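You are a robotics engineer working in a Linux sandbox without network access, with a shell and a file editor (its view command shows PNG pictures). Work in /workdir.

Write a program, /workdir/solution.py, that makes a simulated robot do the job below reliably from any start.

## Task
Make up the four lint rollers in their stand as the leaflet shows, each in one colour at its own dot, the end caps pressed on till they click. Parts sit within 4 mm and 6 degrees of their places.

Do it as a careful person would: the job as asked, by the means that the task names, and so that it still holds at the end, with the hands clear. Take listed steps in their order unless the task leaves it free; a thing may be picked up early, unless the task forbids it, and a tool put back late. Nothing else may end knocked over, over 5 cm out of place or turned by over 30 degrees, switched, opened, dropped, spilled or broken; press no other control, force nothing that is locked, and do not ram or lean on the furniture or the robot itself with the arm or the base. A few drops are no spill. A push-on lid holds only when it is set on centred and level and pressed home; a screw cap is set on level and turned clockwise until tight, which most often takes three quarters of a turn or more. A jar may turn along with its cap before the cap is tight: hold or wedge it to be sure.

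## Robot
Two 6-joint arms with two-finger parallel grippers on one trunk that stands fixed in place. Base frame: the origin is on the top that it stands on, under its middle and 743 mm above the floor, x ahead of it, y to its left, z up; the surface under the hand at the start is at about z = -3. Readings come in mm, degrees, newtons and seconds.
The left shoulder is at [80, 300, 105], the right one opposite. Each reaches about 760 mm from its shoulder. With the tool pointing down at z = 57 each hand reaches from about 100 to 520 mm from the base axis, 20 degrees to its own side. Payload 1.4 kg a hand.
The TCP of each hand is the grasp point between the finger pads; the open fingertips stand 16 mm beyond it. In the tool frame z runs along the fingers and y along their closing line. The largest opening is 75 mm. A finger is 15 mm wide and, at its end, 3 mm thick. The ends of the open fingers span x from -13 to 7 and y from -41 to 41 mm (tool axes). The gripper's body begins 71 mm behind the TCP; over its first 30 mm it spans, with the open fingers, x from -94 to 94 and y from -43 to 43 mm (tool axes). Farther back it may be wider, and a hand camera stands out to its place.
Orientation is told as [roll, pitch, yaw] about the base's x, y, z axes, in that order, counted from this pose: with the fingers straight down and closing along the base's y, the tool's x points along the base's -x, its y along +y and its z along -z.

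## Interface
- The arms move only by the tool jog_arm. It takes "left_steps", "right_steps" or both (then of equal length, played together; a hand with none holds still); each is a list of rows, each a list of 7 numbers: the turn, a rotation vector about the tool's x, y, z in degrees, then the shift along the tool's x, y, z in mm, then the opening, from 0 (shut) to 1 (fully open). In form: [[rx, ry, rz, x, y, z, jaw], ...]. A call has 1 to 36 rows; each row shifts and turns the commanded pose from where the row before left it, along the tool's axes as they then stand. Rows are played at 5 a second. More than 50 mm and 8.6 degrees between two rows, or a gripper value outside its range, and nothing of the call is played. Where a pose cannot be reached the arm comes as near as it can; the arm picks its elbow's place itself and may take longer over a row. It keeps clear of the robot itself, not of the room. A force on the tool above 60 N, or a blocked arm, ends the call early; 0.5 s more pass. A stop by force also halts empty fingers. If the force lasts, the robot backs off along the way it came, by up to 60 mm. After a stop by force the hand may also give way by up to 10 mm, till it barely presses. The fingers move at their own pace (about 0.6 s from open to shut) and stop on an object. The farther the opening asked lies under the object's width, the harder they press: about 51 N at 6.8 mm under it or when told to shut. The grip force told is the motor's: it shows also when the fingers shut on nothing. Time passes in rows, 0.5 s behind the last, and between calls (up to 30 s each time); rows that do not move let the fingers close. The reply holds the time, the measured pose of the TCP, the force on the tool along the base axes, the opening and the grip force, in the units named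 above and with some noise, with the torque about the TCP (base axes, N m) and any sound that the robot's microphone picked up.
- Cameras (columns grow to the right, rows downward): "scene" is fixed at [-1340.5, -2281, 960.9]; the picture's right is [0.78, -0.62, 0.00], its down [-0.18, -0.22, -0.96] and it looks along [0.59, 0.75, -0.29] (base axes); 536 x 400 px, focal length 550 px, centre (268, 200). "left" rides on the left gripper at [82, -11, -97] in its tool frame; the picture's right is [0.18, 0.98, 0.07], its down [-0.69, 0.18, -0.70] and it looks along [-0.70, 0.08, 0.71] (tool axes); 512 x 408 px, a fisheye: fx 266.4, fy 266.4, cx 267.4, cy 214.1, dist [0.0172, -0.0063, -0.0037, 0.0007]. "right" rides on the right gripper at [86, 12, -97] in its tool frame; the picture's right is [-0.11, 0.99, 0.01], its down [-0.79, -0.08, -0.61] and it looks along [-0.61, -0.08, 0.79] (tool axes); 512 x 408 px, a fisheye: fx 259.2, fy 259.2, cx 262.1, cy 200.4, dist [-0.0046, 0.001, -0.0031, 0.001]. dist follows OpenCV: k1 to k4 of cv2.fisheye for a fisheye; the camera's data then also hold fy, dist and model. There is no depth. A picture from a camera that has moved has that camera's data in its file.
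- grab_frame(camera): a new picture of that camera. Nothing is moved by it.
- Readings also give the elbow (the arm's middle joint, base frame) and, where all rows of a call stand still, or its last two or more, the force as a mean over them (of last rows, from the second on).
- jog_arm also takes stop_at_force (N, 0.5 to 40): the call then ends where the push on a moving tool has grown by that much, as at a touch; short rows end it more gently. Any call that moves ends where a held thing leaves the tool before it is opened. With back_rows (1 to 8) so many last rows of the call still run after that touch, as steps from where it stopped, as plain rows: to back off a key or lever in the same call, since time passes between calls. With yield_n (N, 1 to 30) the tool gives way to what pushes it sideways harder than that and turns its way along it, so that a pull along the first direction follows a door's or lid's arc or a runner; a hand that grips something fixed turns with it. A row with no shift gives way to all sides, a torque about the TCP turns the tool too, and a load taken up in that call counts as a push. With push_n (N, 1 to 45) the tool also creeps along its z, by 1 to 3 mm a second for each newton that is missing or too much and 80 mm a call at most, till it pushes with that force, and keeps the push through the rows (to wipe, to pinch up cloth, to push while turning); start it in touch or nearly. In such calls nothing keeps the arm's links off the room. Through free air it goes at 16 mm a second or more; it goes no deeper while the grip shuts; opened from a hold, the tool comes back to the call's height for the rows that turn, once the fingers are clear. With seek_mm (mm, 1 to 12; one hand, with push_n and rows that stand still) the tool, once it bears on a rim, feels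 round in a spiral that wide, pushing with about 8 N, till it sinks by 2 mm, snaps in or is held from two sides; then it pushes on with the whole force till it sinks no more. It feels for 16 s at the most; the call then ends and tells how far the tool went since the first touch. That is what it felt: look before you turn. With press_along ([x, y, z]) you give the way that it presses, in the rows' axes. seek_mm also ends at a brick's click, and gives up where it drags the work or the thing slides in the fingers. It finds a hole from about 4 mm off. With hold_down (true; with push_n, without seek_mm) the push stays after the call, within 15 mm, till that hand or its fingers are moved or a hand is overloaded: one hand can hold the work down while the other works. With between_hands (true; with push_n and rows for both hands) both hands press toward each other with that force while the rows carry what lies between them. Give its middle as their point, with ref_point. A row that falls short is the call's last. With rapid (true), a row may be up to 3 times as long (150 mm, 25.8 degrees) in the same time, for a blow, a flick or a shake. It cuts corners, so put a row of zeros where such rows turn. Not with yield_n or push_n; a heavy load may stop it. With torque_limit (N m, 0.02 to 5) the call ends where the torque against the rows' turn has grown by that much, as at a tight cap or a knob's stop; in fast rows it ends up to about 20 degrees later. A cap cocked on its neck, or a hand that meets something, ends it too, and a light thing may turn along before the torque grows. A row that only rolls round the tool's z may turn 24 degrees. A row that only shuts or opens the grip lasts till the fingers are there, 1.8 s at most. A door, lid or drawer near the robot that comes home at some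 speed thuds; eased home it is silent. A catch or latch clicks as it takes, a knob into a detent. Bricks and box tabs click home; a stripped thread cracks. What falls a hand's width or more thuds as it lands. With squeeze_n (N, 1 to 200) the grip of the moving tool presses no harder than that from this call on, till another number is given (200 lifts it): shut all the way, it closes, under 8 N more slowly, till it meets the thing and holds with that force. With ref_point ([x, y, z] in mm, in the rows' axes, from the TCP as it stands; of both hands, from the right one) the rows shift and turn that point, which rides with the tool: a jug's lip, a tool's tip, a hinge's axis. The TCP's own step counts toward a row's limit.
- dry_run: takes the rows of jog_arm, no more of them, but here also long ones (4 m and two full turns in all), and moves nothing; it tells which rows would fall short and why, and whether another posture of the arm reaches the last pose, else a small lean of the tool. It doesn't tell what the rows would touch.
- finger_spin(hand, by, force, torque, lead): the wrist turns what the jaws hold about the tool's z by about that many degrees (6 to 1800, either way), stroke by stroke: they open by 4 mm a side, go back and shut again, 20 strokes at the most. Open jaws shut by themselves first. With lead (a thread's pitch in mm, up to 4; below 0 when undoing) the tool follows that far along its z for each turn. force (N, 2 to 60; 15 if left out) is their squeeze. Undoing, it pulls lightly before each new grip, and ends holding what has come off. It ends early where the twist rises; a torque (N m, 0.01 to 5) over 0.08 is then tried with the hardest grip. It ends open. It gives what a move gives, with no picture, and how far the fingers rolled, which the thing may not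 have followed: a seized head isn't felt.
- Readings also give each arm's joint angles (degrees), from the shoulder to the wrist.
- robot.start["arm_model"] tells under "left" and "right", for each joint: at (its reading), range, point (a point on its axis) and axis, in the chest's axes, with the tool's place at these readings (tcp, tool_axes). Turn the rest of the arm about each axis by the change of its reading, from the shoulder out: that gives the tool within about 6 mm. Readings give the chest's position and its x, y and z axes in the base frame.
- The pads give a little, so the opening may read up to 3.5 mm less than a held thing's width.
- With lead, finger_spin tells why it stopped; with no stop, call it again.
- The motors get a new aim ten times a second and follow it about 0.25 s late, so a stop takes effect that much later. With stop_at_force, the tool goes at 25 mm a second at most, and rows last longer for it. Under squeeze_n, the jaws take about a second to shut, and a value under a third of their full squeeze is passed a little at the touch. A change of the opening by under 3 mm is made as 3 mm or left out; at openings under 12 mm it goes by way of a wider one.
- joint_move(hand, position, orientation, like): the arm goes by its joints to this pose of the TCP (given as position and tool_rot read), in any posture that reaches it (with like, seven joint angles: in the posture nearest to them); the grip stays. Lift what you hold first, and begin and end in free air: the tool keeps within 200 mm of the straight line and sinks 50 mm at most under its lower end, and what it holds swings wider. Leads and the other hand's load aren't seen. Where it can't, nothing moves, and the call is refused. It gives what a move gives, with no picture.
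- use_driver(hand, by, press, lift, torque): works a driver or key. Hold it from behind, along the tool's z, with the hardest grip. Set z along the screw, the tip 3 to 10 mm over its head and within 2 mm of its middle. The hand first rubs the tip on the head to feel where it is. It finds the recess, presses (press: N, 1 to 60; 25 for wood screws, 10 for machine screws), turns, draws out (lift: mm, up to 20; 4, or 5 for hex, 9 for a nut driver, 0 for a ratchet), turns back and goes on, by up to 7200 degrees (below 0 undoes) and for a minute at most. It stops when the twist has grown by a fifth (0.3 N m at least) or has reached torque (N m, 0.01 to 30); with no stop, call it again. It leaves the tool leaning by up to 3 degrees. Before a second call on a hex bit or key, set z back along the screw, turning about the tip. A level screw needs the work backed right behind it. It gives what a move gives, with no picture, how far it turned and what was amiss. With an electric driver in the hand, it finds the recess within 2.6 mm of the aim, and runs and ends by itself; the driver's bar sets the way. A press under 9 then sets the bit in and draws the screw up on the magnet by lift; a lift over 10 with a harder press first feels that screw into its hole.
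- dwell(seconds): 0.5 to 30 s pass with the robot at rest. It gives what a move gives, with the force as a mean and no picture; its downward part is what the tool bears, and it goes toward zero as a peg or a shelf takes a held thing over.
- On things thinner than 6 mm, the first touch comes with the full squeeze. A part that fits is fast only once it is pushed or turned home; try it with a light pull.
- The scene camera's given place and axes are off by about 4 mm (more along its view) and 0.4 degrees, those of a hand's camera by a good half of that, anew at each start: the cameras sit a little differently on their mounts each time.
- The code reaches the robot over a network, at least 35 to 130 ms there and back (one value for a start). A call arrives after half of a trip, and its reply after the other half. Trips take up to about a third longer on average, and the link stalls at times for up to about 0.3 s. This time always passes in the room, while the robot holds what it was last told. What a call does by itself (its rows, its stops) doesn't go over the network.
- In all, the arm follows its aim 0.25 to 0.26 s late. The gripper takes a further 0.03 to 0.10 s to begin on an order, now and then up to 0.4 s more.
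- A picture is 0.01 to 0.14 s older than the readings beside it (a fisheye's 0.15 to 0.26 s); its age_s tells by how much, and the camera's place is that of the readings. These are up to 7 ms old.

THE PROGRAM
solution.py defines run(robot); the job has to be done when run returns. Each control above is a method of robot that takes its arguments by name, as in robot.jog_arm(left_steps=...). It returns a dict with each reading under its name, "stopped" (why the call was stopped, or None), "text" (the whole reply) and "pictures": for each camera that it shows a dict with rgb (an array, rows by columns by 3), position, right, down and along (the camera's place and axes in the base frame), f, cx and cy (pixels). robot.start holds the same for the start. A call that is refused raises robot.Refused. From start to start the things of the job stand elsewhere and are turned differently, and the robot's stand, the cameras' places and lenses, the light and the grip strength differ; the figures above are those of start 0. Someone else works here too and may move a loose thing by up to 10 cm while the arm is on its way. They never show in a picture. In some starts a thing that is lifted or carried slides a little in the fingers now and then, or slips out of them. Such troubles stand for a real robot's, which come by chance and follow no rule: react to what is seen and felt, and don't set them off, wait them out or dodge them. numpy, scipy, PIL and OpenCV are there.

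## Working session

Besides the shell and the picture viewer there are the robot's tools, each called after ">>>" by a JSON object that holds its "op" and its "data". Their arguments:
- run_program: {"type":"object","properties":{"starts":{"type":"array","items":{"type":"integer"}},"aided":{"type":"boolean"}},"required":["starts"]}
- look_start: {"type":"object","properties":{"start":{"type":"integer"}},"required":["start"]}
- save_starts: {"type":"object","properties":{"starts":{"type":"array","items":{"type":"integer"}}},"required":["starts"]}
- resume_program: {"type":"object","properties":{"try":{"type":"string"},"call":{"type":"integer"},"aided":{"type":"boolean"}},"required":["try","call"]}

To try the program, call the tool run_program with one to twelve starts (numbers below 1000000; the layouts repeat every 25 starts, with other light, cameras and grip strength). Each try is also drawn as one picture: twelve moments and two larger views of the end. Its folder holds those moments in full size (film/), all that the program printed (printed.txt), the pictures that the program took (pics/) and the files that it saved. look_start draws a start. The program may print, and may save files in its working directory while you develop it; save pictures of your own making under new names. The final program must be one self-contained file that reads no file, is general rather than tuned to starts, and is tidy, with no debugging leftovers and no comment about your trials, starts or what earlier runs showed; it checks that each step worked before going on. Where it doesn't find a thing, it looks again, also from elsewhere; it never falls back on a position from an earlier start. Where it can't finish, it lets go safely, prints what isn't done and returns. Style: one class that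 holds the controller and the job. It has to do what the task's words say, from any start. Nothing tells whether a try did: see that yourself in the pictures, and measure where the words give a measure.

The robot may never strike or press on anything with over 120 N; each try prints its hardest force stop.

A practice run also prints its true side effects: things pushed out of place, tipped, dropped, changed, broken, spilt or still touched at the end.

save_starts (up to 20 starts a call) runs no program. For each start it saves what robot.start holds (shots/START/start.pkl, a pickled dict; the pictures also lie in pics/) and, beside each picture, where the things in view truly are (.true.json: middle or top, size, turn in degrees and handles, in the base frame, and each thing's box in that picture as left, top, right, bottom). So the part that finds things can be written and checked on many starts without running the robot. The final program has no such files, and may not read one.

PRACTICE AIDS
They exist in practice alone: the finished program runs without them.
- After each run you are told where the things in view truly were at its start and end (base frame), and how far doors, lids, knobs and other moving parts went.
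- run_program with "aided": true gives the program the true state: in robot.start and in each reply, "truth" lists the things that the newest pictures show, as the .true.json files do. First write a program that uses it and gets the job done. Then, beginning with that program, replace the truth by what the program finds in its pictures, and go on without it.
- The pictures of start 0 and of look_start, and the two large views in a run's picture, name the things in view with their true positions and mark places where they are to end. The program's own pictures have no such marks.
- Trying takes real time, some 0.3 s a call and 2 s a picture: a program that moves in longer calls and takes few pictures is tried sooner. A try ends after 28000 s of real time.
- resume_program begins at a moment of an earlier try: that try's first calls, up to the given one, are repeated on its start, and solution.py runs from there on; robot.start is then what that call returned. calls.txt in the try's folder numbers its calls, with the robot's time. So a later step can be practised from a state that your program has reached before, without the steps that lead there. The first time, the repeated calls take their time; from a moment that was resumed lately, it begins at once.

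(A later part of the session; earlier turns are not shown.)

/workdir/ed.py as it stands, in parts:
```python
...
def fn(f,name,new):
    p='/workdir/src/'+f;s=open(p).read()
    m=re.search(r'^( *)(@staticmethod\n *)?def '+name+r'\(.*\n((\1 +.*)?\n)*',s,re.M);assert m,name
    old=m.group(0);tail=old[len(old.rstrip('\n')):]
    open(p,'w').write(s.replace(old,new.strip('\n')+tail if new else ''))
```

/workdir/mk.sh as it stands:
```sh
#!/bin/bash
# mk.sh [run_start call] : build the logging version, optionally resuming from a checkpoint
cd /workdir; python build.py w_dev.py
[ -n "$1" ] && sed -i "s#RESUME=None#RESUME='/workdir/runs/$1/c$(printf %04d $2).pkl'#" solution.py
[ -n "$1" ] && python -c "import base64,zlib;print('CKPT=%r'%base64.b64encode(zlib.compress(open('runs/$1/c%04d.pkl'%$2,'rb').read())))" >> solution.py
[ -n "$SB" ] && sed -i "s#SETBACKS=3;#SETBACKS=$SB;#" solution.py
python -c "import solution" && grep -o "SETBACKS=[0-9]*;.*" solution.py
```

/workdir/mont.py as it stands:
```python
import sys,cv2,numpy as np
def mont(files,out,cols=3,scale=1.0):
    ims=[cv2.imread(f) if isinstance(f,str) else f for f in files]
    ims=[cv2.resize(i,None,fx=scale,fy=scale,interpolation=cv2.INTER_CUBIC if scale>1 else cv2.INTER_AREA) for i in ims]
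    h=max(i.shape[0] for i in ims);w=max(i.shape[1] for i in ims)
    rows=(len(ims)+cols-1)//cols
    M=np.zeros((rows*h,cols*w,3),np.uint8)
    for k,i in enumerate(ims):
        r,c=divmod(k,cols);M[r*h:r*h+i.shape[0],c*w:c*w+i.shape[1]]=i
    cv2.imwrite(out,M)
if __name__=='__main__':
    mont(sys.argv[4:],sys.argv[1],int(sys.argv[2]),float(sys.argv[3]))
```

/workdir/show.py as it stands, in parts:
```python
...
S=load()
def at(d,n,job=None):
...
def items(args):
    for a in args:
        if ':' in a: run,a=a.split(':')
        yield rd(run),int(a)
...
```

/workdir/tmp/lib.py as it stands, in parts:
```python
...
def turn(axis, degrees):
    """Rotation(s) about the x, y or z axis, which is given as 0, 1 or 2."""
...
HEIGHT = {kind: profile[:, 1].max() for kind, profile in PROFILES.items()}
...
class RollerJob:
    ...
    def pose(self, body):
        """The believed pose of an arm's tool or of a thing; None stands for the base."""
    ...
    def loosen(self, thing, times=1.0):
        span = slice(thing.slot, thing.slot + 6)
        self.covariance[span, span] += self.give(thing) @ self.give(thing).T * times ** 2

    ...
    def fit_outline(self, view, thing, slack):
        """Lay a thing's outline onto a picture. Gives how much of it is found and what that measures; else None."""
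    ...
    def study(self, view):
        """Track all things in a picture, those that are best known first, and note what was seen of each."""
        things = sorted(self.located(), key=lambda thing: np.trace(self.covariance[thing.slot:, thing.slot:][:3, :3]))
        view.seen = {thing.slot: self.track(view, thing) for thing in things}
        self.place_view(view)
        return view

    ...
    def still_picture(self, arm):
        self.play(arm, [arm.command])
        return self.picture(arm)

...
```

```bash
cd /workdir && cat t25.py; echo -----; cat t26.py; echo ----; cat ed.py; echo ----; cat show.py; echo ---; cat zoom.py; ls runs
```

```text
"""check_hold on logged pictures"""
from show import *
import t1
for r in sys.argv[1:]:
    d=rd(r);L,job,views=t1.setup(d if os.path.exists(d+'/log.pkl') else rd('017_1'));rng=np.random.default_rng(0);o=[];N=0
    for f in sorted(glob.glob(d+'/v*.pkl'))[::3]:
        st,h,_=pickle.load(open(f,'rb'))
        if not st['arms'][h].held: continue
        n=int(f[-8:-4]);j,v=at(d,n,job);t=v.arm.held;j.still_picture=lambda a:v;p0=t.p.copy();j.check_hold(v.arm);p1=t.p.copy();N+=1
        if S.length(p1-p0)>3 or not v.seen[t.slot]: o.append('%d%s moved %.0f %s'%(n,t.kind,S.length(p1-p0),v.seen[t.slot]))
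        s=rng.uniform(3,0.1*S.HEIGHT[t.kind]+6);t.p=t.p+t.R[:,2]*s;j.check_hold(v.arm)
        if S.length(t.p-p1)>2: o.append('%d%s slide %.0f err %.0f %s'%(n,t.kind,s,S.length(t.p-p1),v.seen[t.slot]))
    print(r,N,'; '.join(o))
-----
from show import *
ims=[]
for (d,n),s in zip(items('022_4:359 367 197 019_1:376 669 022_5:97'.split()),(3,6,18,6,3,18)):
    j,v=at(d,n);t=v.arm.held;j.still_picture=lambda a:v;p0=t.p.copy();a0=t.R[:,2];j.check_hold(v.arm);ims.append(overlay(S,j,v,2)[250:,250:750]);p1=t.p.copy();a1=t.R[:,2];s1=j.fit_outline(v,t,0).support
    t.p=t.p+t.R[:,2]*s;j.check_hold(v.arm);ims.append(overlay(S,j,v,2)[250:,250:750]);print(n,p0,a0,'|',p1,a1,'%.2f'%s1,'|',t.p,t.R[:,2],'%.2f'%j.fit_outline(v,t,0).support)
mont(ims,'tmp/a.png',6,0.65)
----
import re
def sub(f,a,b,n=1):
    p='/workdir/src/'+f;s=open(p).read();assert s.count(a)>=1,(f,a);assert n==0 or s.count(a)==n,(f,a,s.count(a));open(p,'w').write(s.replace(a,b))
def fn(f,name,new):
    p='/workdir/src/'+f;s=open(p).read()
    m=re.search(r'^( *)(@staticmethod\n *)?def '+name+r'\(.*\n((\1 +.*)?\n)*',s,re.M);assert m,name
    old=m.group(0);tail=old[len(old.rstrip('\n')):]
    open(p,'w').write(s.replace(old,new.strip('\n')+tail if new else ''))
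----
"""show.py run:n ... : overlays of logged pictures (after studying them); run like 022_0; a bare n keeps the run"""
from dev import *
from mont import mont
import os
S=load()
def at(d,n,job=None):
    fs=sorted(glob.glob(d+'/v*.pkl'));f=min(fs,key=lambda f:abs(int(f[-8:-4])-n))
    st,h,pic=pickle.load(open(f,'rb'));j=S.RollerJob.__new__(S.RollerJob);vars(j).update(st);j.robot=S.Record(grab_frame=lambda camera:{'pictures':{camera:pic}})
    if not hasattr(j.arms[h],'palettes'):
        import t1
        job=job or t1.setup(d if os.path.exists(d+'/log.pkl') else rd('017_1'))[1]
        for k in j.arms: j.arms[k].palettes=getattr(job.arms[k],'palettes',[])
    for a in j.arms.values(): vars(a).setdefault('failures',[])
    return j,j.picture(j.arms[h])
def rd(x): return glob.glob('/workdir/runs/'+(x.replace('_','_start') if '_' in x else x+'*'))[0]
def items(args):
    for a in args:
        if ':' in a: run,a=a.split(':')
        yield rd(run),int(a)
if __name__=='__main__':
    k=float(os.environ.get('K',1.5));ims=[]
    for d,n in items(sys.argv[1:]):
        j,v=at(d,n);j.study(v);im=overlay(S,j,v,k)[int(float(os.environ.get('TOP',100))*k):].copy();cv2.putText(im,str(n),(5,20),0,0.7,(0,0,255),2);ims.append(im)
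    mont(ims,'tmp/a.png',min(len(ims),int(os.environ.get('C',2))),1)
---
"""zoom.py run:n ... : close-up round the foot of the held thing (or env T=kind,colour)"""
from show import *
ims=[];W=int(os.environ.get('W',50));k=int(os.environ.get('K',5))
for d,n in items(sys.argv[1:]):
    j,v=at(d,n);j.study(v);t=j.part(*os.environ['T'].split(',')) if 'T' in os.environ else [a.held for a in j.arms.values() if a.held][0]
    u=S.pixels_of(v,j.pose(t)[0]+S.Z*float(os.environ.get('UP',0)));im=np.pad(overlay(S,j,v,k)[::-1,::-1],((W*k,W*k),(W*k,W*k),(0,0)));x,y=(np.clip(u,0,[511,407])*k).astype(int)
    im=im[y:y+2*W*k,x:x+2*W*k][::-1,::-1].copy();cv2.putText(im,str(n),(5,20),0,0.7,(0,0,255),2);ims.append(im)
mont(ims,'tmp/a.png',min(len(ims),int(os.environ.get('C',3))),1)
002_start1
003_start6
004_start1
004_start18
004_start2
005_start1
005_start2
006_start1
007_start1
008_start1
009_start0
009_start4
010_start0
011_start0
012_start0
014_start1
015_start1
015_start2
016_start1
016_start2
017_start1
018_start1
019_start1
020_start1
021_start1
022_start0
022_start2
022_start4
022_start5
023_start5
```

```bash
cd /workdir && cat src/d_motion.py
```

```text
    # ------------------------------------------------------------------------------------------ keeping clear

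    def hulls(self, thing):
        """Cylinders (start, end, radius) that cover a thing."""
        p, R = self.pose(thing)
        if thing.kind == "stand":
            pieces = [(socket_place(i), socket_place(i) + Z * HEIGHT["socket"], RADIUS["socket"]) for i in range(4)]
        elif thing.kind == "handle":
            pieces = [(0 * Z, Z * GRIP_LENGTH, RADIUS["handle"]), (Z * GRIP_LENGTH, Z * HEIGHT["handle"], ROD_RADIUS)]
        else:
            pieces = [(0 * Z, Z * HEIGHT[thing.kind], RADIUS[thing.kind])]
        return [(p + R @ start * self.scale, p + R @ end * self.scale, radius * self.scale)
                for start, end, radius in pieces]

    def tool_balls(self, arm):
        """Balls that cover an arm's gripper and what it holds, in the tool frame."""
        p, R = self.pose(arm)
        balls = []
        for start, end, radius in self.hulls(arm.held) if arm.held else []:
            rim = turn(2, np.linspace(0, 360, int(radius / 2.5), endpoint=False)) @ X @ self.pose(arm.held)[1].T
            for middle in np.linspace(start, end, 2 + int(length(end - start) / 18)):
                balls += [[*(middle + spoke * (radius - 3) - p) @ R, 4] for spoke in rim]
        return np.vstack([*balls, gripper_balls(max(arm.opening, arm.jaw), arm.mount[0])])

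    def surroundings(self, arm, near=(), other_postures=None):
        """What an arm has to keep clear of. At work its fingers may come up to the things that are named as near."""
        other = self.arms[OTHER[arm.hand]]
        postures = other.q[None] if other_postures is None else np.reshape(other_postures, (-1, 6))
        centres, radii = arm_balls(other.hand, postures, self.tool_balls(other))
        shapes = [(cylinder_distance, piece, False) for piece in MAST]
        shapes += [(box_distance, box, False) for box in self.boxes] + [(box_distance, box, True) for box in self.trays]
        shapes += [(box_distance, (foot, np.eye(3), FOOT_HALF), True) for foot in FEET]
        shapes.append((cylinder_distance, (SHOULDER[other.hand] - Z * 105, SHOULDER[other.hand] + Z * 50, 65), False))
        for thing in self.located():
            if thing.rest != "held":
                shapes += [(cylinder_distance, hull, thing.slot in near) for hull in self.hulls(thing)]
            if thing.kind == "stand":
                p, R = self.pose(thing)
                shapes.append((box_distance, (p, R, STAND_HALF * [1, 1, 2] * self.scale), False))
        return Record(shapes=shapes, centres=centres.reshape(-1, 3), radii=np.tile(radii, len(postures)) + 8)

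    def clearance(self, arm, q, tool_balls, around, at_work=False):
        """The least distance, for each posture, between an arm and its surroundings, itself included."""
        centres, radii = arm_balls(arm.hand, q, tool_balls)
        base, upper, _, hand = np.cumsum([len(balls) for balls in LINK_BALLS])
        own = ball_gaps(centres[:, hand:], centres[:, :upper], radii[:upper]) - radii[hand:]
        for foot in FEET:
            own = np.minimum(own, box_distance(centres[:, hand:], foot, np.eye(3), GUARDED_HALF) - radii[hand:])
        wrist = np.sum((centres[:, hand - 1] - SHOULDER[arm.hand]) * turn(2, q[:, 0])[..., 0], 1) - 50
        centres, radii = centres[:, base:], radii[base:]
        fingers = at_work * 999.0 * (np.arange(len(radii)) >= len(radii) - 2 * len(FINGER_BALLS))
        gaps = (centres[..., 2] - radii - self.bench) * (1 if at_work else 0.4) + radii + fingers
        if len(around.radii):
            gaps = np.minimum(gaps, ball_gaps(centres, around.centres[None], around.radii))
        middles = centres.mean(0)
        spread = length(centres - middles).max(0) + radii + 40
        for distance, shape, near in around.shapes:
            close = distance(middles, *shape) < spread
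            if close.any():
                gaps[:, close] = np.minimum(gaps[:, close], distance(centres[:, close], *shape) + near * fingers[close])
        return np.min([(gaps - radii).min(1), own.min(1), wrist], 0)

    def route(self, arm, goal):
        """Postures that lead an arm to the goal through free air, found by two random trees; else None."""
        balls, around = self.tool_balls(arm), self.surroundings(arm)
        ends = np.array([self.posture(arm), goal])
        tight = self.clearance(arm, ends, balls, around) - 2

        def free_part(a, b):
            line = np.linspace(a, b, 2 + int(length((b - a) * JOINT_REACH) / 10))
            needed = np.minimum(margin, (tight + 0.15 * length((line[:, None] - ends) * JOINT_REACH)).min(1))
            blocked = np.flatnonzero(self.clearance(arm, line, balls, around) < needed)
            return (line[int(blocked[0] * 0.7)], False) if len(blocked) else (b, True)

        def grow(tree, target):
            branch = min(tree, key=lambda branch: length((branch[-1] - target) * JOINT_REACH))
            end, arrived = free_part(branch[-1], target)
            tree.append(branch + [end])
            return arrived

        trees, margin = ([[ends[0]]], [[ends[1]]]), 20
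        if free_part(*ends)[1]:
            return ends
        for count in range(500):
            margin = 20 if count < 200 else 10
            spread = self.random.uniform(20, 200 + count) / JOINT_REACH
            target = self.random.normal(ends[0] + (ends[1] - ends[0]) * self.random.beta(0.5, 0.5), spread)
            grow(trees[count % 2], np.clip(target, JOINT_LOW, JOINT_HIGH))
            if grow(trees[1 - count % 2], trees[count % 2][-1][-1]):
                break
        else:
            return None
        path = trees[0][-1] + trees[1][-1][-2::-1]
        for _ in range(40):
            i, j = np.sort(self.random.choice(len(path) - 1, 2))
            a, b = (path[k] + (path[k + 1] - path[k]) * self.random.random() for k in (i, j))
            if i < j and free_part(a, b)[1]:
                path = path[:i + 1] + [a, b] + path[j + 1:]
        for i in range(len(path) - 2, 0, -1):
            if free_part(path[i - 1], path[i + 1])[1]:
                del path[i]

    # ------------------------------------------------------------------------------------------ moving

    def posture(self, arm):
        """The joint angles that an arm is believed to have truly."""
        return arm.q + self.joint_errors(arm, arm.q)

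    def anchor(self, arm):
        """Command an arm to where it is, so that its commanded pose is known."""
        arm.aim, arm.command = self.read_pose(arm.hand), arm.q
        try:
            self.take_reading(self.robot.joint_move(hand=arm.hand, position=self.reading[arm.hand + "_position"],
                                                    orientation=self.reading[arm.hand + "_tool_rot"]))
        except self.robot.Refused:
            arm.lag_covariance[:, 3, 3] += 0.5

    def play(self, arm, commands, **options):
        """Send joint commands to an arm, as rows of steps of its tool that are rounded as the robot rounds them."""
        waiting, rows = list(np.clip(commands, *JOINT_STOPS)), []
        while waiting:
            (p, R), chain = arm.aim, arm_chain(arm.hand, waiting[0])
            swing, shift = rotation_vector(R.T @ chain.R).round(2), ((chain.p - p) @ R).round(1)
            if length(swing) > 8.4 or length(shift) > 48:
                waiting.insert(0, (arm.command + waiting[0]) / 2)
            else:
                rows.append(np.r_[swing, shift, arm.jaw / FULL_OPENING].tolist())
                arm.aim, arm.command = (p + R @ shift, R @ rotation(swing)), waiting.pop(0)
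        for first in range(0, len(rows), 36):
            self.take_reading(self.robot.jog_arm(**{arm.hand + "_steps": rows[first:first + 36]}, **options))
            self.clicked |= any(sound in self.reading["text"] for sound in ("click", "snap"))
            if self.reading["stopped"]:
                reason = self.reading["stopped"]
                self.anchor(arm)
                raise RuntimeError(reason)
        if arm.held and arm.opening < arm.width - 6:
            raise RuntimeError(f"the {arm.held.colour} {arm.held.kind} has slipped out of the fingers")
        if "out of reach" in self.reading["text"]:
            self.anchor(arm)

    def drive(self, arm, path, free=True):
        """Follow true postures, with the commands ahead by the joints' lag, which is learnt in free air."""
        start, at, way, commands = arm.q, arm.q, np.zeros(6), []
        for posture in path:
            goal = posture - self.joint_errors(arm, posture)
            turned = (np.abs(goal - at) > 0.08) & (np.sign(goal - at) != way)
            start, way = np.where(turned, at, start), np.where(turned, np.sign(goal - at), way)
            at = np.where(way * (goal - at) > 0, goal, at)
            chain = arm_chain(arm.hand, at)
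            torques = gravity_torques(chain)
            causes = np.column_stack([way, way * np.abs(torques), torques, np.ones(6)])
            payload = WEIGHT[arm.held.kind] if arm.held else 0
            commands.append(at + np.sum(arm.lag * causes, 1) + deflection(chain, chain.p, Z * payload))
        self.play(arm, commands + commands[-1:])
        if free:
            spread = np.einsum("jab,jb->ja", arm.lag_covariance, causes)
            telling = (np.abs(at - start) > 0.4) & (np.abs(at - arm.q) < 1.2) & (arm.command == commands[-1])
            gain = spread * (telling / (np.sum(spread * causes, 1) + 0.2 ** 2))[:, None]
            arm.lag += gain * (at - arm.q)[:, None]
            arm.lag_covariance += (0.04 * LAG_SPREAD[:, None]) ** 2 * np.eye(4) - gain[:, :, None] * spread[:, None]

    def withdraw(self, arm):
        """Raise an arm clear of the work, on its own side."""
        swing = 15 * SIDE[arm.hand]
        p = SHOULDER[arm.hand] + turn(2, swing) @ [270, 0, 215]
        self.travel(arm, joint_angles(arm.hand, p, tool_axes(swing, 42)), precedence=False)

    def travel(self, arm, goal, precedence=True):
        """Take an arm to a posture through free air; if it has precedence, the other arm makes way where it must."""
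        if joint_room(goal) < -6:
            raise RuntimeError(f"a pose is out of the {arm.hand} arm's reach")
        path = self.route(arm, goal)
        if path is None and precedence:
            self.withdraw(self.arms[OTHER[arm.hand]])
            path = self.route(arm, goal)
        if path is None:
            raise RuntimeError(f"the {arm.hand} arm finds no free way")
        arm.watched = None
        for a, b in zip(path, path[1:]):
            chain = arm_chain(arm.hand, np.linspace(a, b, 9))
            swing = length(rotation_vector(chain.R[1:] @ chain.R[:-1].transpose(0, 2, 1)))
            rows = 8 * max(length(np.diff(chain.p, axis=0)).max() / 42, swing.max() / 8, np.abs(b - a).max() / 80)
            self.drive(arm, a + (b - a) * eased(rows)[:, None])
            if np.abs(self.posture(arm) - b).max() > 4:
                self.anchor(arm)
                raise RuntimeError(f"the {arm.hand} arm was held up on its way")

    def glide(self, arm, p, R, step=10.0, free=True):
        """Move the tool to a pose along a straight line."""
        here, axes = self.pose(arm)
        swing = rotation_vector(R @ axes.T)
        shares = eased(max(length(p - here), 3 * length(swing)) / step)[:, None]
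        path = joint_angles(arm.hand, here + (p - here) * shares, rotation(swing * shares) @ axes)
        if joint_room(path).min() < -6:
            raise RuntimeError(f"a pose is out of the {arm.hand} arm's reach")
        self.drive(arm, path, free)

    def settle(self, arm, p, R, tolerance, point=np.zeros(3)):
        """Bring the tool to a pose in free air and nudge it till a point of it is within the tolerance; else False."""
        for count in range(7):
            self.glide(arm, p, R)
            here, axes = self.pose(arm)
            miss = length((here - p + (axes - R) @ point) * [1, 1, 0.7])
            if miss < tolerance * (1 + count / 6):
                break
        return miss < tolerance + 3

    def set_jaws(self, arm, opening, squeeze=200):
        arm.jaw = min(opening, FULL_OPENING)
        self.play(arm, [arm.command] * 2, squeeze_n=squeeze)

    # ------------------------------------------------------------------------------------------ looking around

    def viewpoint(self, arm, target, distance, elevation, across=None, other_postures=None):
        """Put a camera where it sees a point well, if a direction is given from the side of that."""
        headings, tilts, ranges, glances = (grid.ravel() for grid in np.meshgrid(
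            np.arange(-180, 180, 15) + self.random.uniform(0, 15), np.arange(0, 70, 10),
            distance * np.array([0.8, 1.0, 1.3, 1.7, 2.2]), range(len(GLANCES))))
        R = tool_axes(headings, tilts)
        sight = np.einsum("nij,nj->ni", R, GLANCES[glances])
        eyes = target - sight * ranges[:, None]
        q = joint_angles(arm.hand, eyes - R @ arm.mount[0], R)
        cost = (np.abs(np.log(ranges / distance)) + np.abs(np.degrees(np.arcsin(-sight[:, 2])) - elevation) / 50
                + np.array([0, 0.14, 0.14, 0.5])[glances] + length((q - arm.q) * JOINT_REACH) / 1500)
        if across is not None:
            cost += 1.5 * (sight @ unit(across)) ** 2
        able = (joint_room(q) > 4) & (np.minimum(eyes, eyes - R @ arm.mount[0])[:, 2] > self.bench + 150)
        order = np.flatnonzero(able)[np.argsort(cost[able])][:400]
        around = self.surroundings(arm, other_postures=other_postures)
        for first in range(0, len(order), 40):
            batch = order[first:first + 40]
            good = self.clearance(arm, q[batch], gripper_balls(FULL_OPENING, arm.mount[0]), around) > 24
            lines = np.linspace(eyes[batch], target - 45 * sight[batch], 16, axis=1)
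            good &= ball_gaps(lines, around.centres[None], around.radii).min(1) > -4
            for shape_distance, shape, _ in around.shapes:
                good &= shape_distance(lines, *shape).min(1) > 0
            if good.any():
                arm.jaw = FULL_OPENING
                self.travel(arm, q[batch[good][0]])
                arm.watched = target
                return True
        return False

    def still_picture(self, arm):
        self.play(arm, [arm.command])
        return self.picture(arm)

    def survey(self):
        """Picture the bench from above what may stand on it, and find the parts, the tray and the leaflets."""
        self.list_parts()
        unknown = [(np.array([500, 0, 0]), np.eye(3), np.array([370, 900, 105])),
                   (np.array([500, 0, -50]), turn(1, 31), np.array([80, 900, 420]))]
        self.boxes, views = unknown, []
        for arm in self.arms.values():
            self.anchor(arm)
            self.drive(arm, self.posture(arm) - eased(1)[:, None] * [0, 3, 3, 0, 0, 0])
        for arm in self.arms.values():
            arm.jaw = 0
            for swing, reach, height, tilt, twist in SURVEY:
                swing *= SIDE[arm.hand]
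                p = SHOULDER[arm.hand] * [1, 1, 0] + turn(2, swing) @ [reach, 0, height]
                self.travel(arm, joint_angles(arm.hand, p, tool_axes(swing + twist * SIDE[arm.hand], tilt)))
                views.append(self.still_picture(arm))
                arm.palettes.append(views[-1].palette)
        self.map_bench(views)
        self.search(views)

    def map_bench(self, views):
        self.boxes = []
        self.rough_calibration(views)
        self.find_missing(views)
        list(self.revisit(views))
        self.bare = tint_shares(views, self.bench)[0]["bench"]
        self.boxes = leaflet_boxes(views, self.bench, [thing.p for thing in self.located() if thing.colour == "grey"])
        for thing in self.located():
            if thing.rest == "lying" and thing.p[2] > self.bench + 18:
                middle = thing.p + thing.R[:, 2] * HEIGHT["handle"] / 2 * self.scale - Z * 24
                self.trays.append((middle, align(X, unit(thing.R[:, 2] * [1, 1, 0])), np.array([130, 45, 18])))

    def look_at(self, place):
        """A studied picture of a place from the nearer camera that can get a view of it; else None."""
        for arm in sorted(self.arms.values(), key=lambda arm: abs(length(place - SHOULDER[arm.hand]) - 330)):
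            if self.viewpoint(arm, place, 250, self.random.uniform(45, 75), self.random.normal(size=3) * [1, 1, 0]):
                return self.study(self.still_picture(arm))
        return None

    def search(self, earlier=()):
        """Find the things that have gone missing: where they were, round about there, and all over the bench."""
        places, views = [], list(earlier)
        for thing in self.located():
            place = np.mean([hull[:2] for hull in self.hulls(thing)], (0, 1))
            for _ in range(3 if thing.seat or thing is self.stand else 1):
                if thing.missed >= 2 and (self.stand.rest or not thing.seat):
                    views += filter(None, [self.look_at(place)])
            if thing.missed >= 2 and (self.stand.rest or not thing.seat):
                thing.rest = thing.seat = None
                places += [place * [1, 1, 0] + turn(2, 137.5 * k) @ X * 45 * np.sqrt(k) for k in range(7)]
            elif not self.stand.rest:
                thing.missed = 0
        for place in places + [np.array(spot, float) for spot in 2 * SEARCH]:
            if all(thing.rest for thing in self.things):
                return
            views += filter(None, [self.look_at(place)])
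            self.find_missing(views[-5:] if self.stand.rest else views[-30:])
        missing = [f"{thing.colour} {thing.kind}" for thing in self.things if not thing.rest]
        if missing:
            raise RuntimeError("not found: " + ", ".join(missing))
```

```bash
cd /workdir && cat src/e_plan.py; grep -n "^def outline" -A42 src/*.py | cut -d- -f3- | head -60
```

```text
    # ------------------------------------------------------------------------------------------ planning

    def part(self, kind, colour):
        return next(thing for thing in self.things if (thing.kind, thing.colour) == (kind, colour))

    def seat(self, kind, colour):
        """Where this kind of part belongs on the roller of a colour, and how far above that it starts to engage."""
        if kind == "handle":
            place = socket_place(self.stand.order.index(colour)) + Z * SEAT_HEIGHT[kind]
            parent, rest = self.stand, "socketed"
        else:
            place, parent, rest = Z * SEAT_HEIGHT[kind], self.part("handle", colour), "threaded"
        return Record(name=(kind, colour), parent=parent, rest=rest, place=place, entry=ENTRY[kind] * self.scale)

    def seat_pose(self, seat):
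        if seat.parent is None:
            return seat.place + Z * self.bench, seat.axes
        p, R = self.pose(seat.parent)
        return p + R @ seat.place * self.scale, R

    def present_seat(self, thing):
        if thing.seat:
            return self.seat(*thing.seat)
        return Record(name=None, parent=None, rest=thing.rest, place=thing.p - Z * self.bench, axes=thing.R, entry=0)

    def occupant(self, kind, colour):
        return next((thing for thing in self.located() if thing.seat == (kind, colour)), None)

    def spare_seats(self, thing):
        """Where a part can wait for another grip: a handle in a free socket, any other on a bare spot of the bench."""
        if thing.kind == "handle":
            return [self.seat("handle", colour) for colour in COLOURS if not self.occupant("handle", colour)]
        spots = BENCH_GRID[::10, ::10][cv2.blur(self.bare, (35, 35))[::10, ::10] > 0.6].astype(float)
        spots = spots[(np.abs(spots[:, 0] - 300) < 220) & (np.abs(spots[:, 1]) < 300)]
        room = np.min([distance(spots + Z * (self.bench + 5), *shape)
                       for distance, shape, _ in self.surroundings(self.arms["left"]).shapes], 0)
        merit = np.minimum(room, 100) - length(spots - [300, 0, 0]) / 8
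        chosen = []
        for i in np.argsort(-merit):
            if room[i] > RADIUS[thing.kind] + 18 and all(length(spots[i] - spot) > 55 for spot in chosen):
                chosen.append(spots[i])
        return [Record(name=None, parent=None, rest="standing", place=spot, axes=np.eye(3), entry=0)
                for spot in chosen[:12]]

    def grips(self, kind):
        """Ways to hold a kind of part: tool poses in its frame, with its width there and how awkward each is."""
        ways = []
        if kind in ("ring", "cap"):
            for lean in range(10, 50, 5):
                tip = np.array([-4 * np.cos(2 * lean * DEGREE), 0, HEIGHT[kind] / 5])
                ways.append((tip - tool_axes(0, lean) @ FINGERTIPS, lean, RADIUS[kind], abs(lean - 35) / 60))
        elif kind == "handle":
            for height, radius, cost in ((66, RADIUS[kind], 0), (112, ROD_RADIUS, 0.7), (185, ROD_RADIUS, 1.2)):
                ways += [(Z * height * self.scale - 6 * tool_axes(0, lean)[:, 2], lean, radius, cost)
                         for lean in range(20, 105, 5)]
        else:
            ways = [(Z * height * self.scale, lean, RADIUS[kind], abs(height - 55) / 70 + abs(lean - 45) / 80)
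                    for height in (45, 60, 75, 90) for lean in (20, 32, 42, 50, 58, 65, 72)]
        points, leans, radii, costs = map(np.array, zip(*ways))
        return Record(p=points, R=tool_axes(0 * leans, leans), width=2 * radii * self.scale, cost=costs)

    def rate(self, arm, p, R, opening, near):
        """Merit and postures of candidate motions, each a row of points with one rotation; -inf if impossible."""
        q = joint_angles(arm.hand, p, R[..., None, :, :])
        room = joint_room(q).min(-1)
        merit, able = np.full(room.shape, -np.inf), room > -2
        if able.any():
            balls, around = gripper_balls(min(opening, FULL_OPENING), arm.mount[0]), self.surroundings(arm, near, [])
            gap = self.clearance(arm, q[able].reshape(-1, 6), balls, around, True).reshape(able.sum(), -1).min(1)
            twist = np.abs(q[able][:, 0, 4:]) @ [1 / 200, 1 / 400]
            ease = 1.5 * np.sqrt(np.clip(gap / 16, 0, 1)) + 0.8 * np.sqrt(np.clip(room[able] / 10, 0, 1)) - twist
            cramped = np.maximum(3 - gap, 0) + np.maximum(1 - room[able], 0)
            failed = sum(np.exp(-(length(q[able][:, 0] - posture) / 18) ** 2) for posture in arm.failures)
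            merit[able] = np.where(gap > -2, ease - cramped - failed, -np.inf)
        return merit, q

    def pickings(self, arm, thing, grips):
        """For each grip, the best way for an arm to take a part where it now rests."""
        p, R = self.pose(thing)
        if thing.rest == "lying":
            ends = [(p, R[:, 2]), (p + R[:, 2] * HEIGHT[thing.kind] * self.scale, -R[:, 2])]
            feet, axes = map(np.array, zip(*ends[:1 if thing.kind == "handle" else 2]))
            across = unit(np.cross(Z, axes))
            frames = np.stack([np.cross(across, axes), across, axes], -1)
        else:
            feet, frames = p, R @ turn(2, np.arange(0, 360, 10))
        points, tools = feet + np.einsum("fij,gj->gfi", frames, grips.p), frames @ grips.R[:, None]
        back = tools[..., 2] * BACK_OFF[thing.kind]
        motions = np.stack([points, points - back / 2, points - back, points + Z * LIFT / 2, points + Z * LIFT], 2)
        merit, q = self.rate(arm, motions, tools, grips.width.max() + GRASP_ROOM, [thing.slot])
        return [Record(merit=merit[g, f] - grips.cost[g], postures=q[g, f], width=grips.width[g],
                       p=(points[g, f] - p) @ R, R=R.T @ tools[g, f]) for g, f in enumerate(merit.argmax(1))]

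    def placings(self, arm, thing, grips, seat):
        """For each grip, the best way for an arm to bring a part to a seat; it may have to slide the last bit."""
        p, R = self.seat_pose(seat)
        slides = np.repeat(SLIDES[thing.kind] if seat.entry else [0], 36)
        frames = R @ turn(2, 10 * np.arange(len(slides)))
        points, tools = p + np.einsum("fij,gj->gfi", frames, grips.p), frames @ grips.R[:, None]
        lowest, back = points + slides[:, None] * Z, tools[..., 2] * BACK_OFF[thing.kind]
        way_down = np.linspace(lowest, points + Z * (seat.entry + ARRIVAL[thing.kind]), 4, axis=2)
        motions = np.concatenate([way_down, np.stack([lowest - back / 2, lowest - back], 2)], 2)
        near = [other.slot for other in self.things if other is thing or (
            seat.rest == "threaded" and (other is seat.parent or other.parent is seat.parent))]
        merit, q = self.rate(arm, motions, tools, grips.width.max() + RELEASE_ROOM, near)
        merit -= (slides - slides.min()) / 25
        return [Record(merit=merit[g, f], postures=q[g, f], R=tools[g, f], slide=slides[f])
                for g, f in enumerate(merit.argmax(1))]

    def placing_as_held(self, arm, seat):
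        grip = Record(p=-arm.held.p[None] @ arm.held.R, R=arm.held.R.T[None], width=np.array([arm.width]))
        return self.placings(arm, arm.held, grip, seat)[0]

    def best_pressing(self, cap):
        """The arm and the way to press on a cap that load the wrist least and leave its joints room to push."""
        top = self.pose(cap)[0] + Z * HEIGHT["cap"] * self.scale
        R = tool_axes(*np.mgrid[0:360:5, 10:50:2].reshape(2, -1))
        motions = (top - R @ FINGERTIPS)[:, None] + np.outer([0, 28], Z)
        near = [thing.slot for thing in self.things if thing is cap.parent or thing.parent is cap.parent]
        ways = []
        for arm in self.arms.values():
            merit, q = self.rate(arm, motions, R, 0, near)
            for i in np.flatnonzero(merit > -np.inf):
                lead = deflection(arm_chain(arm.hand, q[i, 0]), top, -Z * 30)
                lack = max(q[i, 0, 3] + lead[3] - JOINT_STOPS[1, 3], 0)
                ways.append((merit[i] - length(lead) / 8 - lack / 3, arm, Record(R=R[i], postures=q[i])))
        if not ways:
            raise RuntimeError(f"neither arm can press on the {cap.colour} cap")
        return max(ways, key=lambda way: way[0])[1:]

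    def best_move(self, things, seat):
        """The best way to bring one of some like parts to a seat with one grip; None if there is none."""
        grips, moves = self.grips(things[0].kind), []
        for arm in self.arms.values():
            pickings = [self.pickings(arm, thing, grips) for thing in things]
            able = np.flatnonzero(np.max([[picking.merit for picking in row] for row in pickings], 0) > -np.inf)
            if len(able):
                placings = self.placings(arm, things[0], Record(p=grips.p[able], R=grips.R[able], width=grips.width),
                                         seat)
                moves += [Record(merit=row[g].merit + placing.merit, arm=arm, thing=thing, seat=seat, picking=row[g],
                                 placing=placing) for thing, row in zip(things, pickings)
                          for g, placing in zip(able, placings)]
        return max((move for move in moves if move.merit > -np.inf), key=lambda move: move.merit, default=None)

    def best_relay(self, thing, goal):
        """The best move to a spare seat from which a part can reach its goal; None if there is none."""
        relays, before = [], dict(vars(thing))
        for seat in self.spare_seats(thing):
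            move = self.best_move([thing], seat)
            if move:
                thing.parent, thing.rest, (thing.p, thing.R) = None, seat.rest, self.seat_pose(seat)
                onward = self.best_move([thing], goal)
                vars(thing).update(before)
                if onward:
                    move.merit = min(move.merit, onward.merit) - 1
                    relays.append(move)
        return max(relays, key=lambda move: move.merit, default=None)

    def next_move(self, kind, colours):
        """What to move next so that the rollers of these colours get their part of this kind."""
        direct, awkward = [], []
        for colour in colours:
            things = [thing for thing in self.located() if thing.kind == kind
                      and (thing.colour == colour or (thing.colour == "grey" and not thing.seat))]
            move = self.best_move(things, self.seat(kind, colour))
            direct += [move] if move else []
            awkward += [] if move and move.merit > EASY else [(thing, colour, move) for thing in things]
        easy = [move for move in direct if move.merit > EASY]
        if kind != "handle" and easy:
            return min(easy, key=lambda move: move.merit)
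        for thing, colour, move in awkward:
            relay = self.best_relay(thing, self.seat(kind, colour))
            if relay and (not move or relay.merit > move.merit):
                return relay
            if move and thing.seat:
                return move
        fair = [move for move in direct if move.merit > 0]
        if fair:
            return max(fair, key=lambda move: (bool(move.thing.seat),
                                               length(self.seat_pose(move.seat)[0] - SHOULDER[move.arm.hand])))
        for thing, colour, move in awkward:
            move = (not move or move.picking.merit < 0) and self.clearing_move(thing) or move
            if move:
                return move
        raise RuntimeError(f"neither arm can bring the {thing.colour} {kind} to its place")

    def clearing_move(self, thing):
        """A move that takes away a part that stands in the way of this one; None if there is none."""
        p = self.pose(thing)[0]
        others = [other for other in self.located() if other.rest == "standing" and other.kind in ORDER
                  and other is not thing and length(other.p - p) < 170]
        for other in sorted(others, key=lambda other: length(other.p - p) - HEIGHT[other.kind]):
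            for seat in self.spare_seats(other):
                move = length(seat.place - p) > 170 and self.best_move([other], seat)
                if move and move.merit > 0:
                    return move
        return None
src/a_geometry.py:271:def outline(profile, eye, spacing, with_creases):
    """Points, tangents and outward directions along the edges of a solid seen from eye, and which are creases."""
    edges = np.roll(profile, -1, 0) - profile
    normals = unit(edges[:, ::-1] * [1, -1])
    out, bearing = np.hypot(eye[0], eye[1]) + 1e-9, np.arctan2(eye[1], eye[0])
    level = normals[:, 1] * (eye[2] - profile[:, 1]) - normals[:, 0] * profile[:, 0]
    rows = []
    for i, (corner, edge, normal) in enumerate(zip(profile, edges, normals)):
        if corner[0] > 0 and normals[i - 1] @ edge < 0:
            angles = np.linspace(0, 2 * np.pi, max(12, int(2 * np.pi * corner[0] / spacing)), endpoint=False) + 0.1
            before, after = (normals[k, 0] * out * np.cos(angles) + level[k] > 0 for k in (i - 1, i))
            crease = before & after & with_creases
            rows += [[angles[k], *corner, 0, 0, 1, *(normals[i - 1] + normal), crease[k]]
                     for k in np.flatnonzero((before != after) | crease)]
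        if corner[0] > 0 and abs(level[i]) < abs(normal[0]) * out:
            angle, count = np.arccos(-level[i] / (normal[0] * out)), round(length(edge) / spacing)
            rows += [[side * angle, *(corner + edge * (k + 0.5) / count), *unit(edge), 0, *normal, False]
                     for side in (1, -1) for k in range(count)]
    rows = np.array(rows, float).reshape(-1, 9)
    frames = turn(2, np.degrees(rows[:, 0] + bearing))
    radial, around = frames[..., 0], frames[..., 1]
    return (radial * rows[:, 1:2] + Z * rows[:, 2:3], radial * rows[:, 3:4] + Z * rows[:, 4:5] + around * rows[:, 5:6],
            radial * rows[:, 6:7] + Z * rows[:, 7:8], rows[:, 8] > 0)


def hidden_by_solid(profile, eye, points):
    """Which points a solid hides from the eye; all are given in the solid's frame."""
    edges = np.roll(profile, -1, 0) - profile
    nr, nz = unit(edges[:, ::-1] * [1, -1]).T
    rays = points - eye
    offset = nr * profile[:, 0] + nz * (profile[:, 1] - eye[2])
    a = nr ** 2 * np.sum(rays[:, :2] ** 2, 1)[:, None] - (nz * rays[:, 2:]) ** 2
    b = nr ** 2 * (rays[:, :2] @ eye[:2])[:, None] + offset * nz * rays[:, 2:]
    c = nr ** 2 * (eye[:2] @ eye[:2]) - offset ** 2
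    root = np.sqrt(np.maximum(b * b - a * c, 0))
    t = np.stack([-b - root, -b + root]) / (a + 1e-12)
    hits = eye + t[..., None] * rays[:, None]
    dr, dz = np.hypot(hits[..., 0], hits[..., 1]) - profile[:, 0], hits[..., 2] - profile[:, 1]
    share = (dr * edges[:, 0] + dz * edges[:, 1]) / np.sum(edges ** 2, 1)
    on_face = (np.abs(nr * dr + nz * dz) < 0.02) & (share >= 0) & (share <= 1)
    return (on_face & (t > 0) & (t < 1 - 2 / length(rays)[:, None])).any((0, 2))
```

```bash
cd /workdir && cat > e1.py <<'EOF'
from ed import *
fn('f_job.py','check_hold','''
    def check_hold(self, arm):
        """Measure how a part sits in the fingers, where it may have tipped, or slid down or along its axis."""
        def support(pose):
            thing.p, thing.R = pose
            fit = self.fit_outline(view, thing, 1.5)
            return fit.support if fit else 0

        def adopt(others):
            poses = [(thing.p, thing.R)] + others
            supports = np.array([support(pose) for pose in poses])
            better = supports.max() > max(supports[0] + 0.06, 0.45)
            thing.p, thing.R = poses[supports.argmax() if better else 0]
            return better

        thing, view = arm.held, self.still_picture(arm)
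        moved = adopt([(thing.p - way * slide, thing.R) for way in (thing.R[:, 2], self.pose(arm)[1][2])
                       for slide in np.arange(5, 0.15 * HEIGHT[thing.kind] + 10, 5)])
        moved |= adopt([(tip @ thing.p, tip @ thing.R) for tip in turn(1, np.array([-12, -8, -4, 4, 8, 12]))])
        for times in (2 if moved else 0.5, 3, 5):
            self.loosen(thing, times)
            if self.study(view).seen[thing.slot]:
                break
            view = self.still_picture(arm)
''')
EOF
python e1.py && export OMP_NUM_THREADS=1 && timeout 250 python t26.py && timeout 280 python t25.py 022_4 019_1
```

```text
359 [11.82  1.32 12.64] [-0.79  0.02 -0.61] | [12.03  1.51 14.43] [-0.8  0.  -0.6] 0.55 | [ 7.87  0.81 14.69] [-0.7   0.01 -0.72] 0.77
367 [12.    0.94 14.24] [-0.8   0.01 -0.6 ] | [11.89  1.04 14.64] [-0.8   0.01 -0.6 ] 0.54 | [ 7.81  0.9  14.95] [-0.7   0.01 -0.71] 0.81
197 [62.75  2.55 19.56] [-0.97  0.01 -0.26] | [62.72  1.1  18.58] [-0.97  0.01 -0.23] 0.55 | [54.47  1.28 15.76] [-0.97  0.01 -0.24] 0.54
376 [10.71  0.02 17.19] [-0.71 -0.   -0.71] | [10.78  0.61 17.41] [-0.71  0.   -0.7 ] 0.77 | [10.61 -0.22 23.82] [-0.8  -0.05 -0.59] 0.64
669 [46.51  1.27 38.  ] [-0.77 -0.01 -0.64] | [46.3   1.37 38.69] [-0.77 -0.01 -0.64] 0.92 | [46.18  1.35 38.52] [-0.77 -0.01 -0.64] 0.92
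97 [102.96   0.19  24.55] [-0.99 -0.   -0.17] | [102.5    0.13  26.82] [-0.98 -0.   -0.18] 0.89 | [102.44   0.02  27.65] [-0.98  0.   -0.19] 0.90
022_4 13 197handle slide 18 err 9 True; 219handle moved 3 True; 359ring slide 3 err 4 True; 367ring slide 6 err 4 True
019_1 24 376ring slide 6 err 7 True
```

```bash
cd /workdir && cat > t27.py <<'EOF'
from show import *
for (d,n) in items('022_4:359 367 019_1:376'.split()):
    j,v=at(d,n);t=v.arm.held;p,R=t.p,t.R
    print(n,np.sqrt(np.diag(j.covariance)[t.slot:t.slot+6]))
    for piv in (0,1):
      for sl in (0.5,1.5):
        o=[]
        for a in (-12,-8,-4,0,4,8,12):
            c=p+R[:,2]*5 if piv else 0*p;T=S.turn(1,a);t.p,t.R=c+T@(p-c),T@R;f=j.fit_outline(v,t,sl);o.append(f.support if f else 0)
        print(piv,sl,np.array(o))
EOF
OMP_NUM_THREADS=1 timeout 250 python t27.py
```

```text
359 [0.85 0.24 0.92 1.44 1.52 1.18]
0 0.5 [0.8  0.81 0.81 0.82 0.77 0.57 0.55]
0 1.5 [0.81 0.82 0.81 0.83 0.8  0.61 0.58]
1 0.5 [0.82 0.81 0.8  0.82 0.79 0.6  0.58]
1 1.5 [0.8  0.81 0.81 0.83 0.81 0.58 0.56]
367 [0.33 0.16 0.42 1.43 0.13 1.1 ]
0 0.5 [0.38 0.81 0.82 0.57 0.81 0.48 0.5 ]
0 1.5 [0.74 0.82 0.82 0.82 0.8  0.54 0.69]
1 0.5 [0.32 0.57 0.53 0.54 0.79 0.46 0.66]
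1 1.5 [0.84 0.83 0.8  0.82 0.8  0.59 0.68]
376 [1.5 0.4 1.5 1.  2.  1. ]
0 0.5 [0.77 0.78 0.77 0.78 0.78 0.77 0.77]
0 1.5 [0.77 0.78 0.77 0.78 0.78 0.78 0.77]
1 0.5 [0.77 0.77 0.78 0.78 0.78 0.77 0.5 ]
1 1.5 [0.77 0.78 0.77 0.78 0.78 0.77 0.48]
```

View /workdir/tmp/a.png

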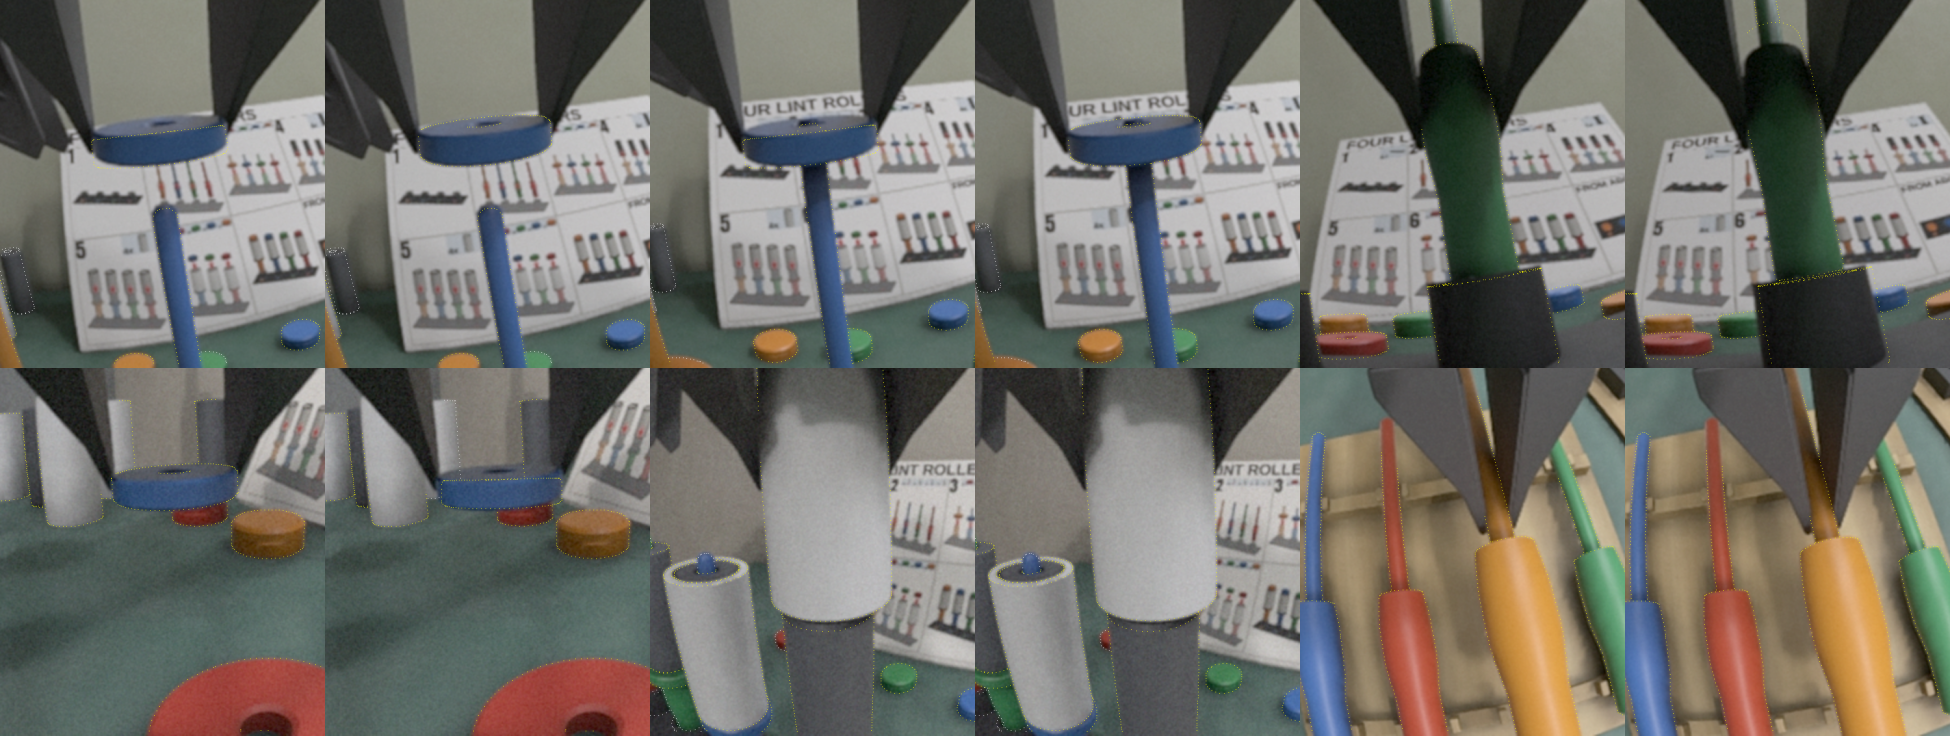

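```bash
cd /workdir && cat > e1.py <<'EOF'
from ed import *
fn('f_job.py','check_hold','''
    def check_hold(self, arm):
        """Measure how a part sits in the fingers, where it may have tipped, or slid down or along its axis."""
        def support(p, slack):
            thing.p = p
            fit = self.fit_outline(view, thing, slack)
            return fit.support if fit else 0

        thing, view = arm.held, self.still_picture(arm)
        places = [thing.p] + [thing.p - way * slide for way in (thing.R[:, 2], self.pose(arm)[1][2])
                              for slide in np.arange(5, 0.15 * HEIGHT[thing.kind] + 10, 5)]
        supports = np.array([support(p, 1.5) for p in places])
        slid = supports.max() > max(supports[0] + 0.06, 0.45)
        tipped = supports[0] > support(places[0], 0) + 0.1
        thing.p = places[supports.argmax() if slid else 0]
        for times in (2 if slid or tipped else 0.5, 3, 5):
            self.loosen(thing, times)
            if self.study(view).seen[thing.slot]:
                break
            view = self.still_picture(arm)
''')
EOF
python e1.py && export OMP_NUM_THREADS=1 && timeout 250 python t26.py && SB=6 ./mk.sh && timeout 200 python fake.py 0 4 2>&1 | tail -5
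```

```text
359 [11.82  1.32 12.64] [-0.79  0.02 -0.61] | [ 7.66  0.75 14.93] [-0.7   0.01 -0.72] 0.81 | [ 7.87  0.79 14.69] [-0.7   0.01 -0.72] 0.79
367 [12.    0.94 14.24] [-0.8   0.01 -0.6 ] | [ 7.77  0.85 15.  ] [-0.7   0.01 -0.71] 0.81 | [ 7.85  0.89 14.86] [-0.7   0.01 -0.71] 0.78
197 [62.75  2.55 19.56] [-0.97  0.01 -0.26] | [62.72  1.1  18.58] [-0.97  0.01 -0.23] 0.55 | [54.51  1.32 15.51] [-0.97  0.01 -0.25] 0.54
376 [10.71  0.02 17.19] [-0.71 -0.   -0.71] | [10.78  0.61 17.41] [-0.71  0.   -0.7 ] 0.77 | [10.61 -0.63 21.23] [-0.76 -0.   -0.65] 0.50
669 [46.51  1.27 38.  ] [-0.77 -0.01 -0.64] | [46.3   1.37 38.7 ] [-0.77 -0.01 -0.64] 0.92 | [46.3   1.37 38.74] [-0.77 -0.02 -0.64] 0.92
97 [102.96   0.19  24.55] [-0.99 -0.   -0.17] | [102.5    0.13  26.82] [-0.98 -0.   -0.18] 0.89 | [102.44   0.02  27.65] [-0.98  0.   -0.19] 0.90
SETBACKS=6;RESUME=None
0 47s 747 3470 | *r2.4 *r1.5 l3.2 l4.5 *r2.4 l3.6 r1.3 | l2.6 r2.9 l2.2 r0.3 | l2.7 r3.6 l4.1 r3.9 | l2.8 l3.7 l4.1 l4.4 | l4.3 l4.6 l4.6 *l1.6 r2.6
4 36s 679 3284 | r3.4 r3.3 r3.7 r2.8 | r2.6 r2.9 r3.3 *r2.3 l3.3 | r4.1 r4.1 r4.2 l4.1 | r3.7 l4.0 r3.7 l4.4 | r4.3 l4.4 r4.5 l4.6
```

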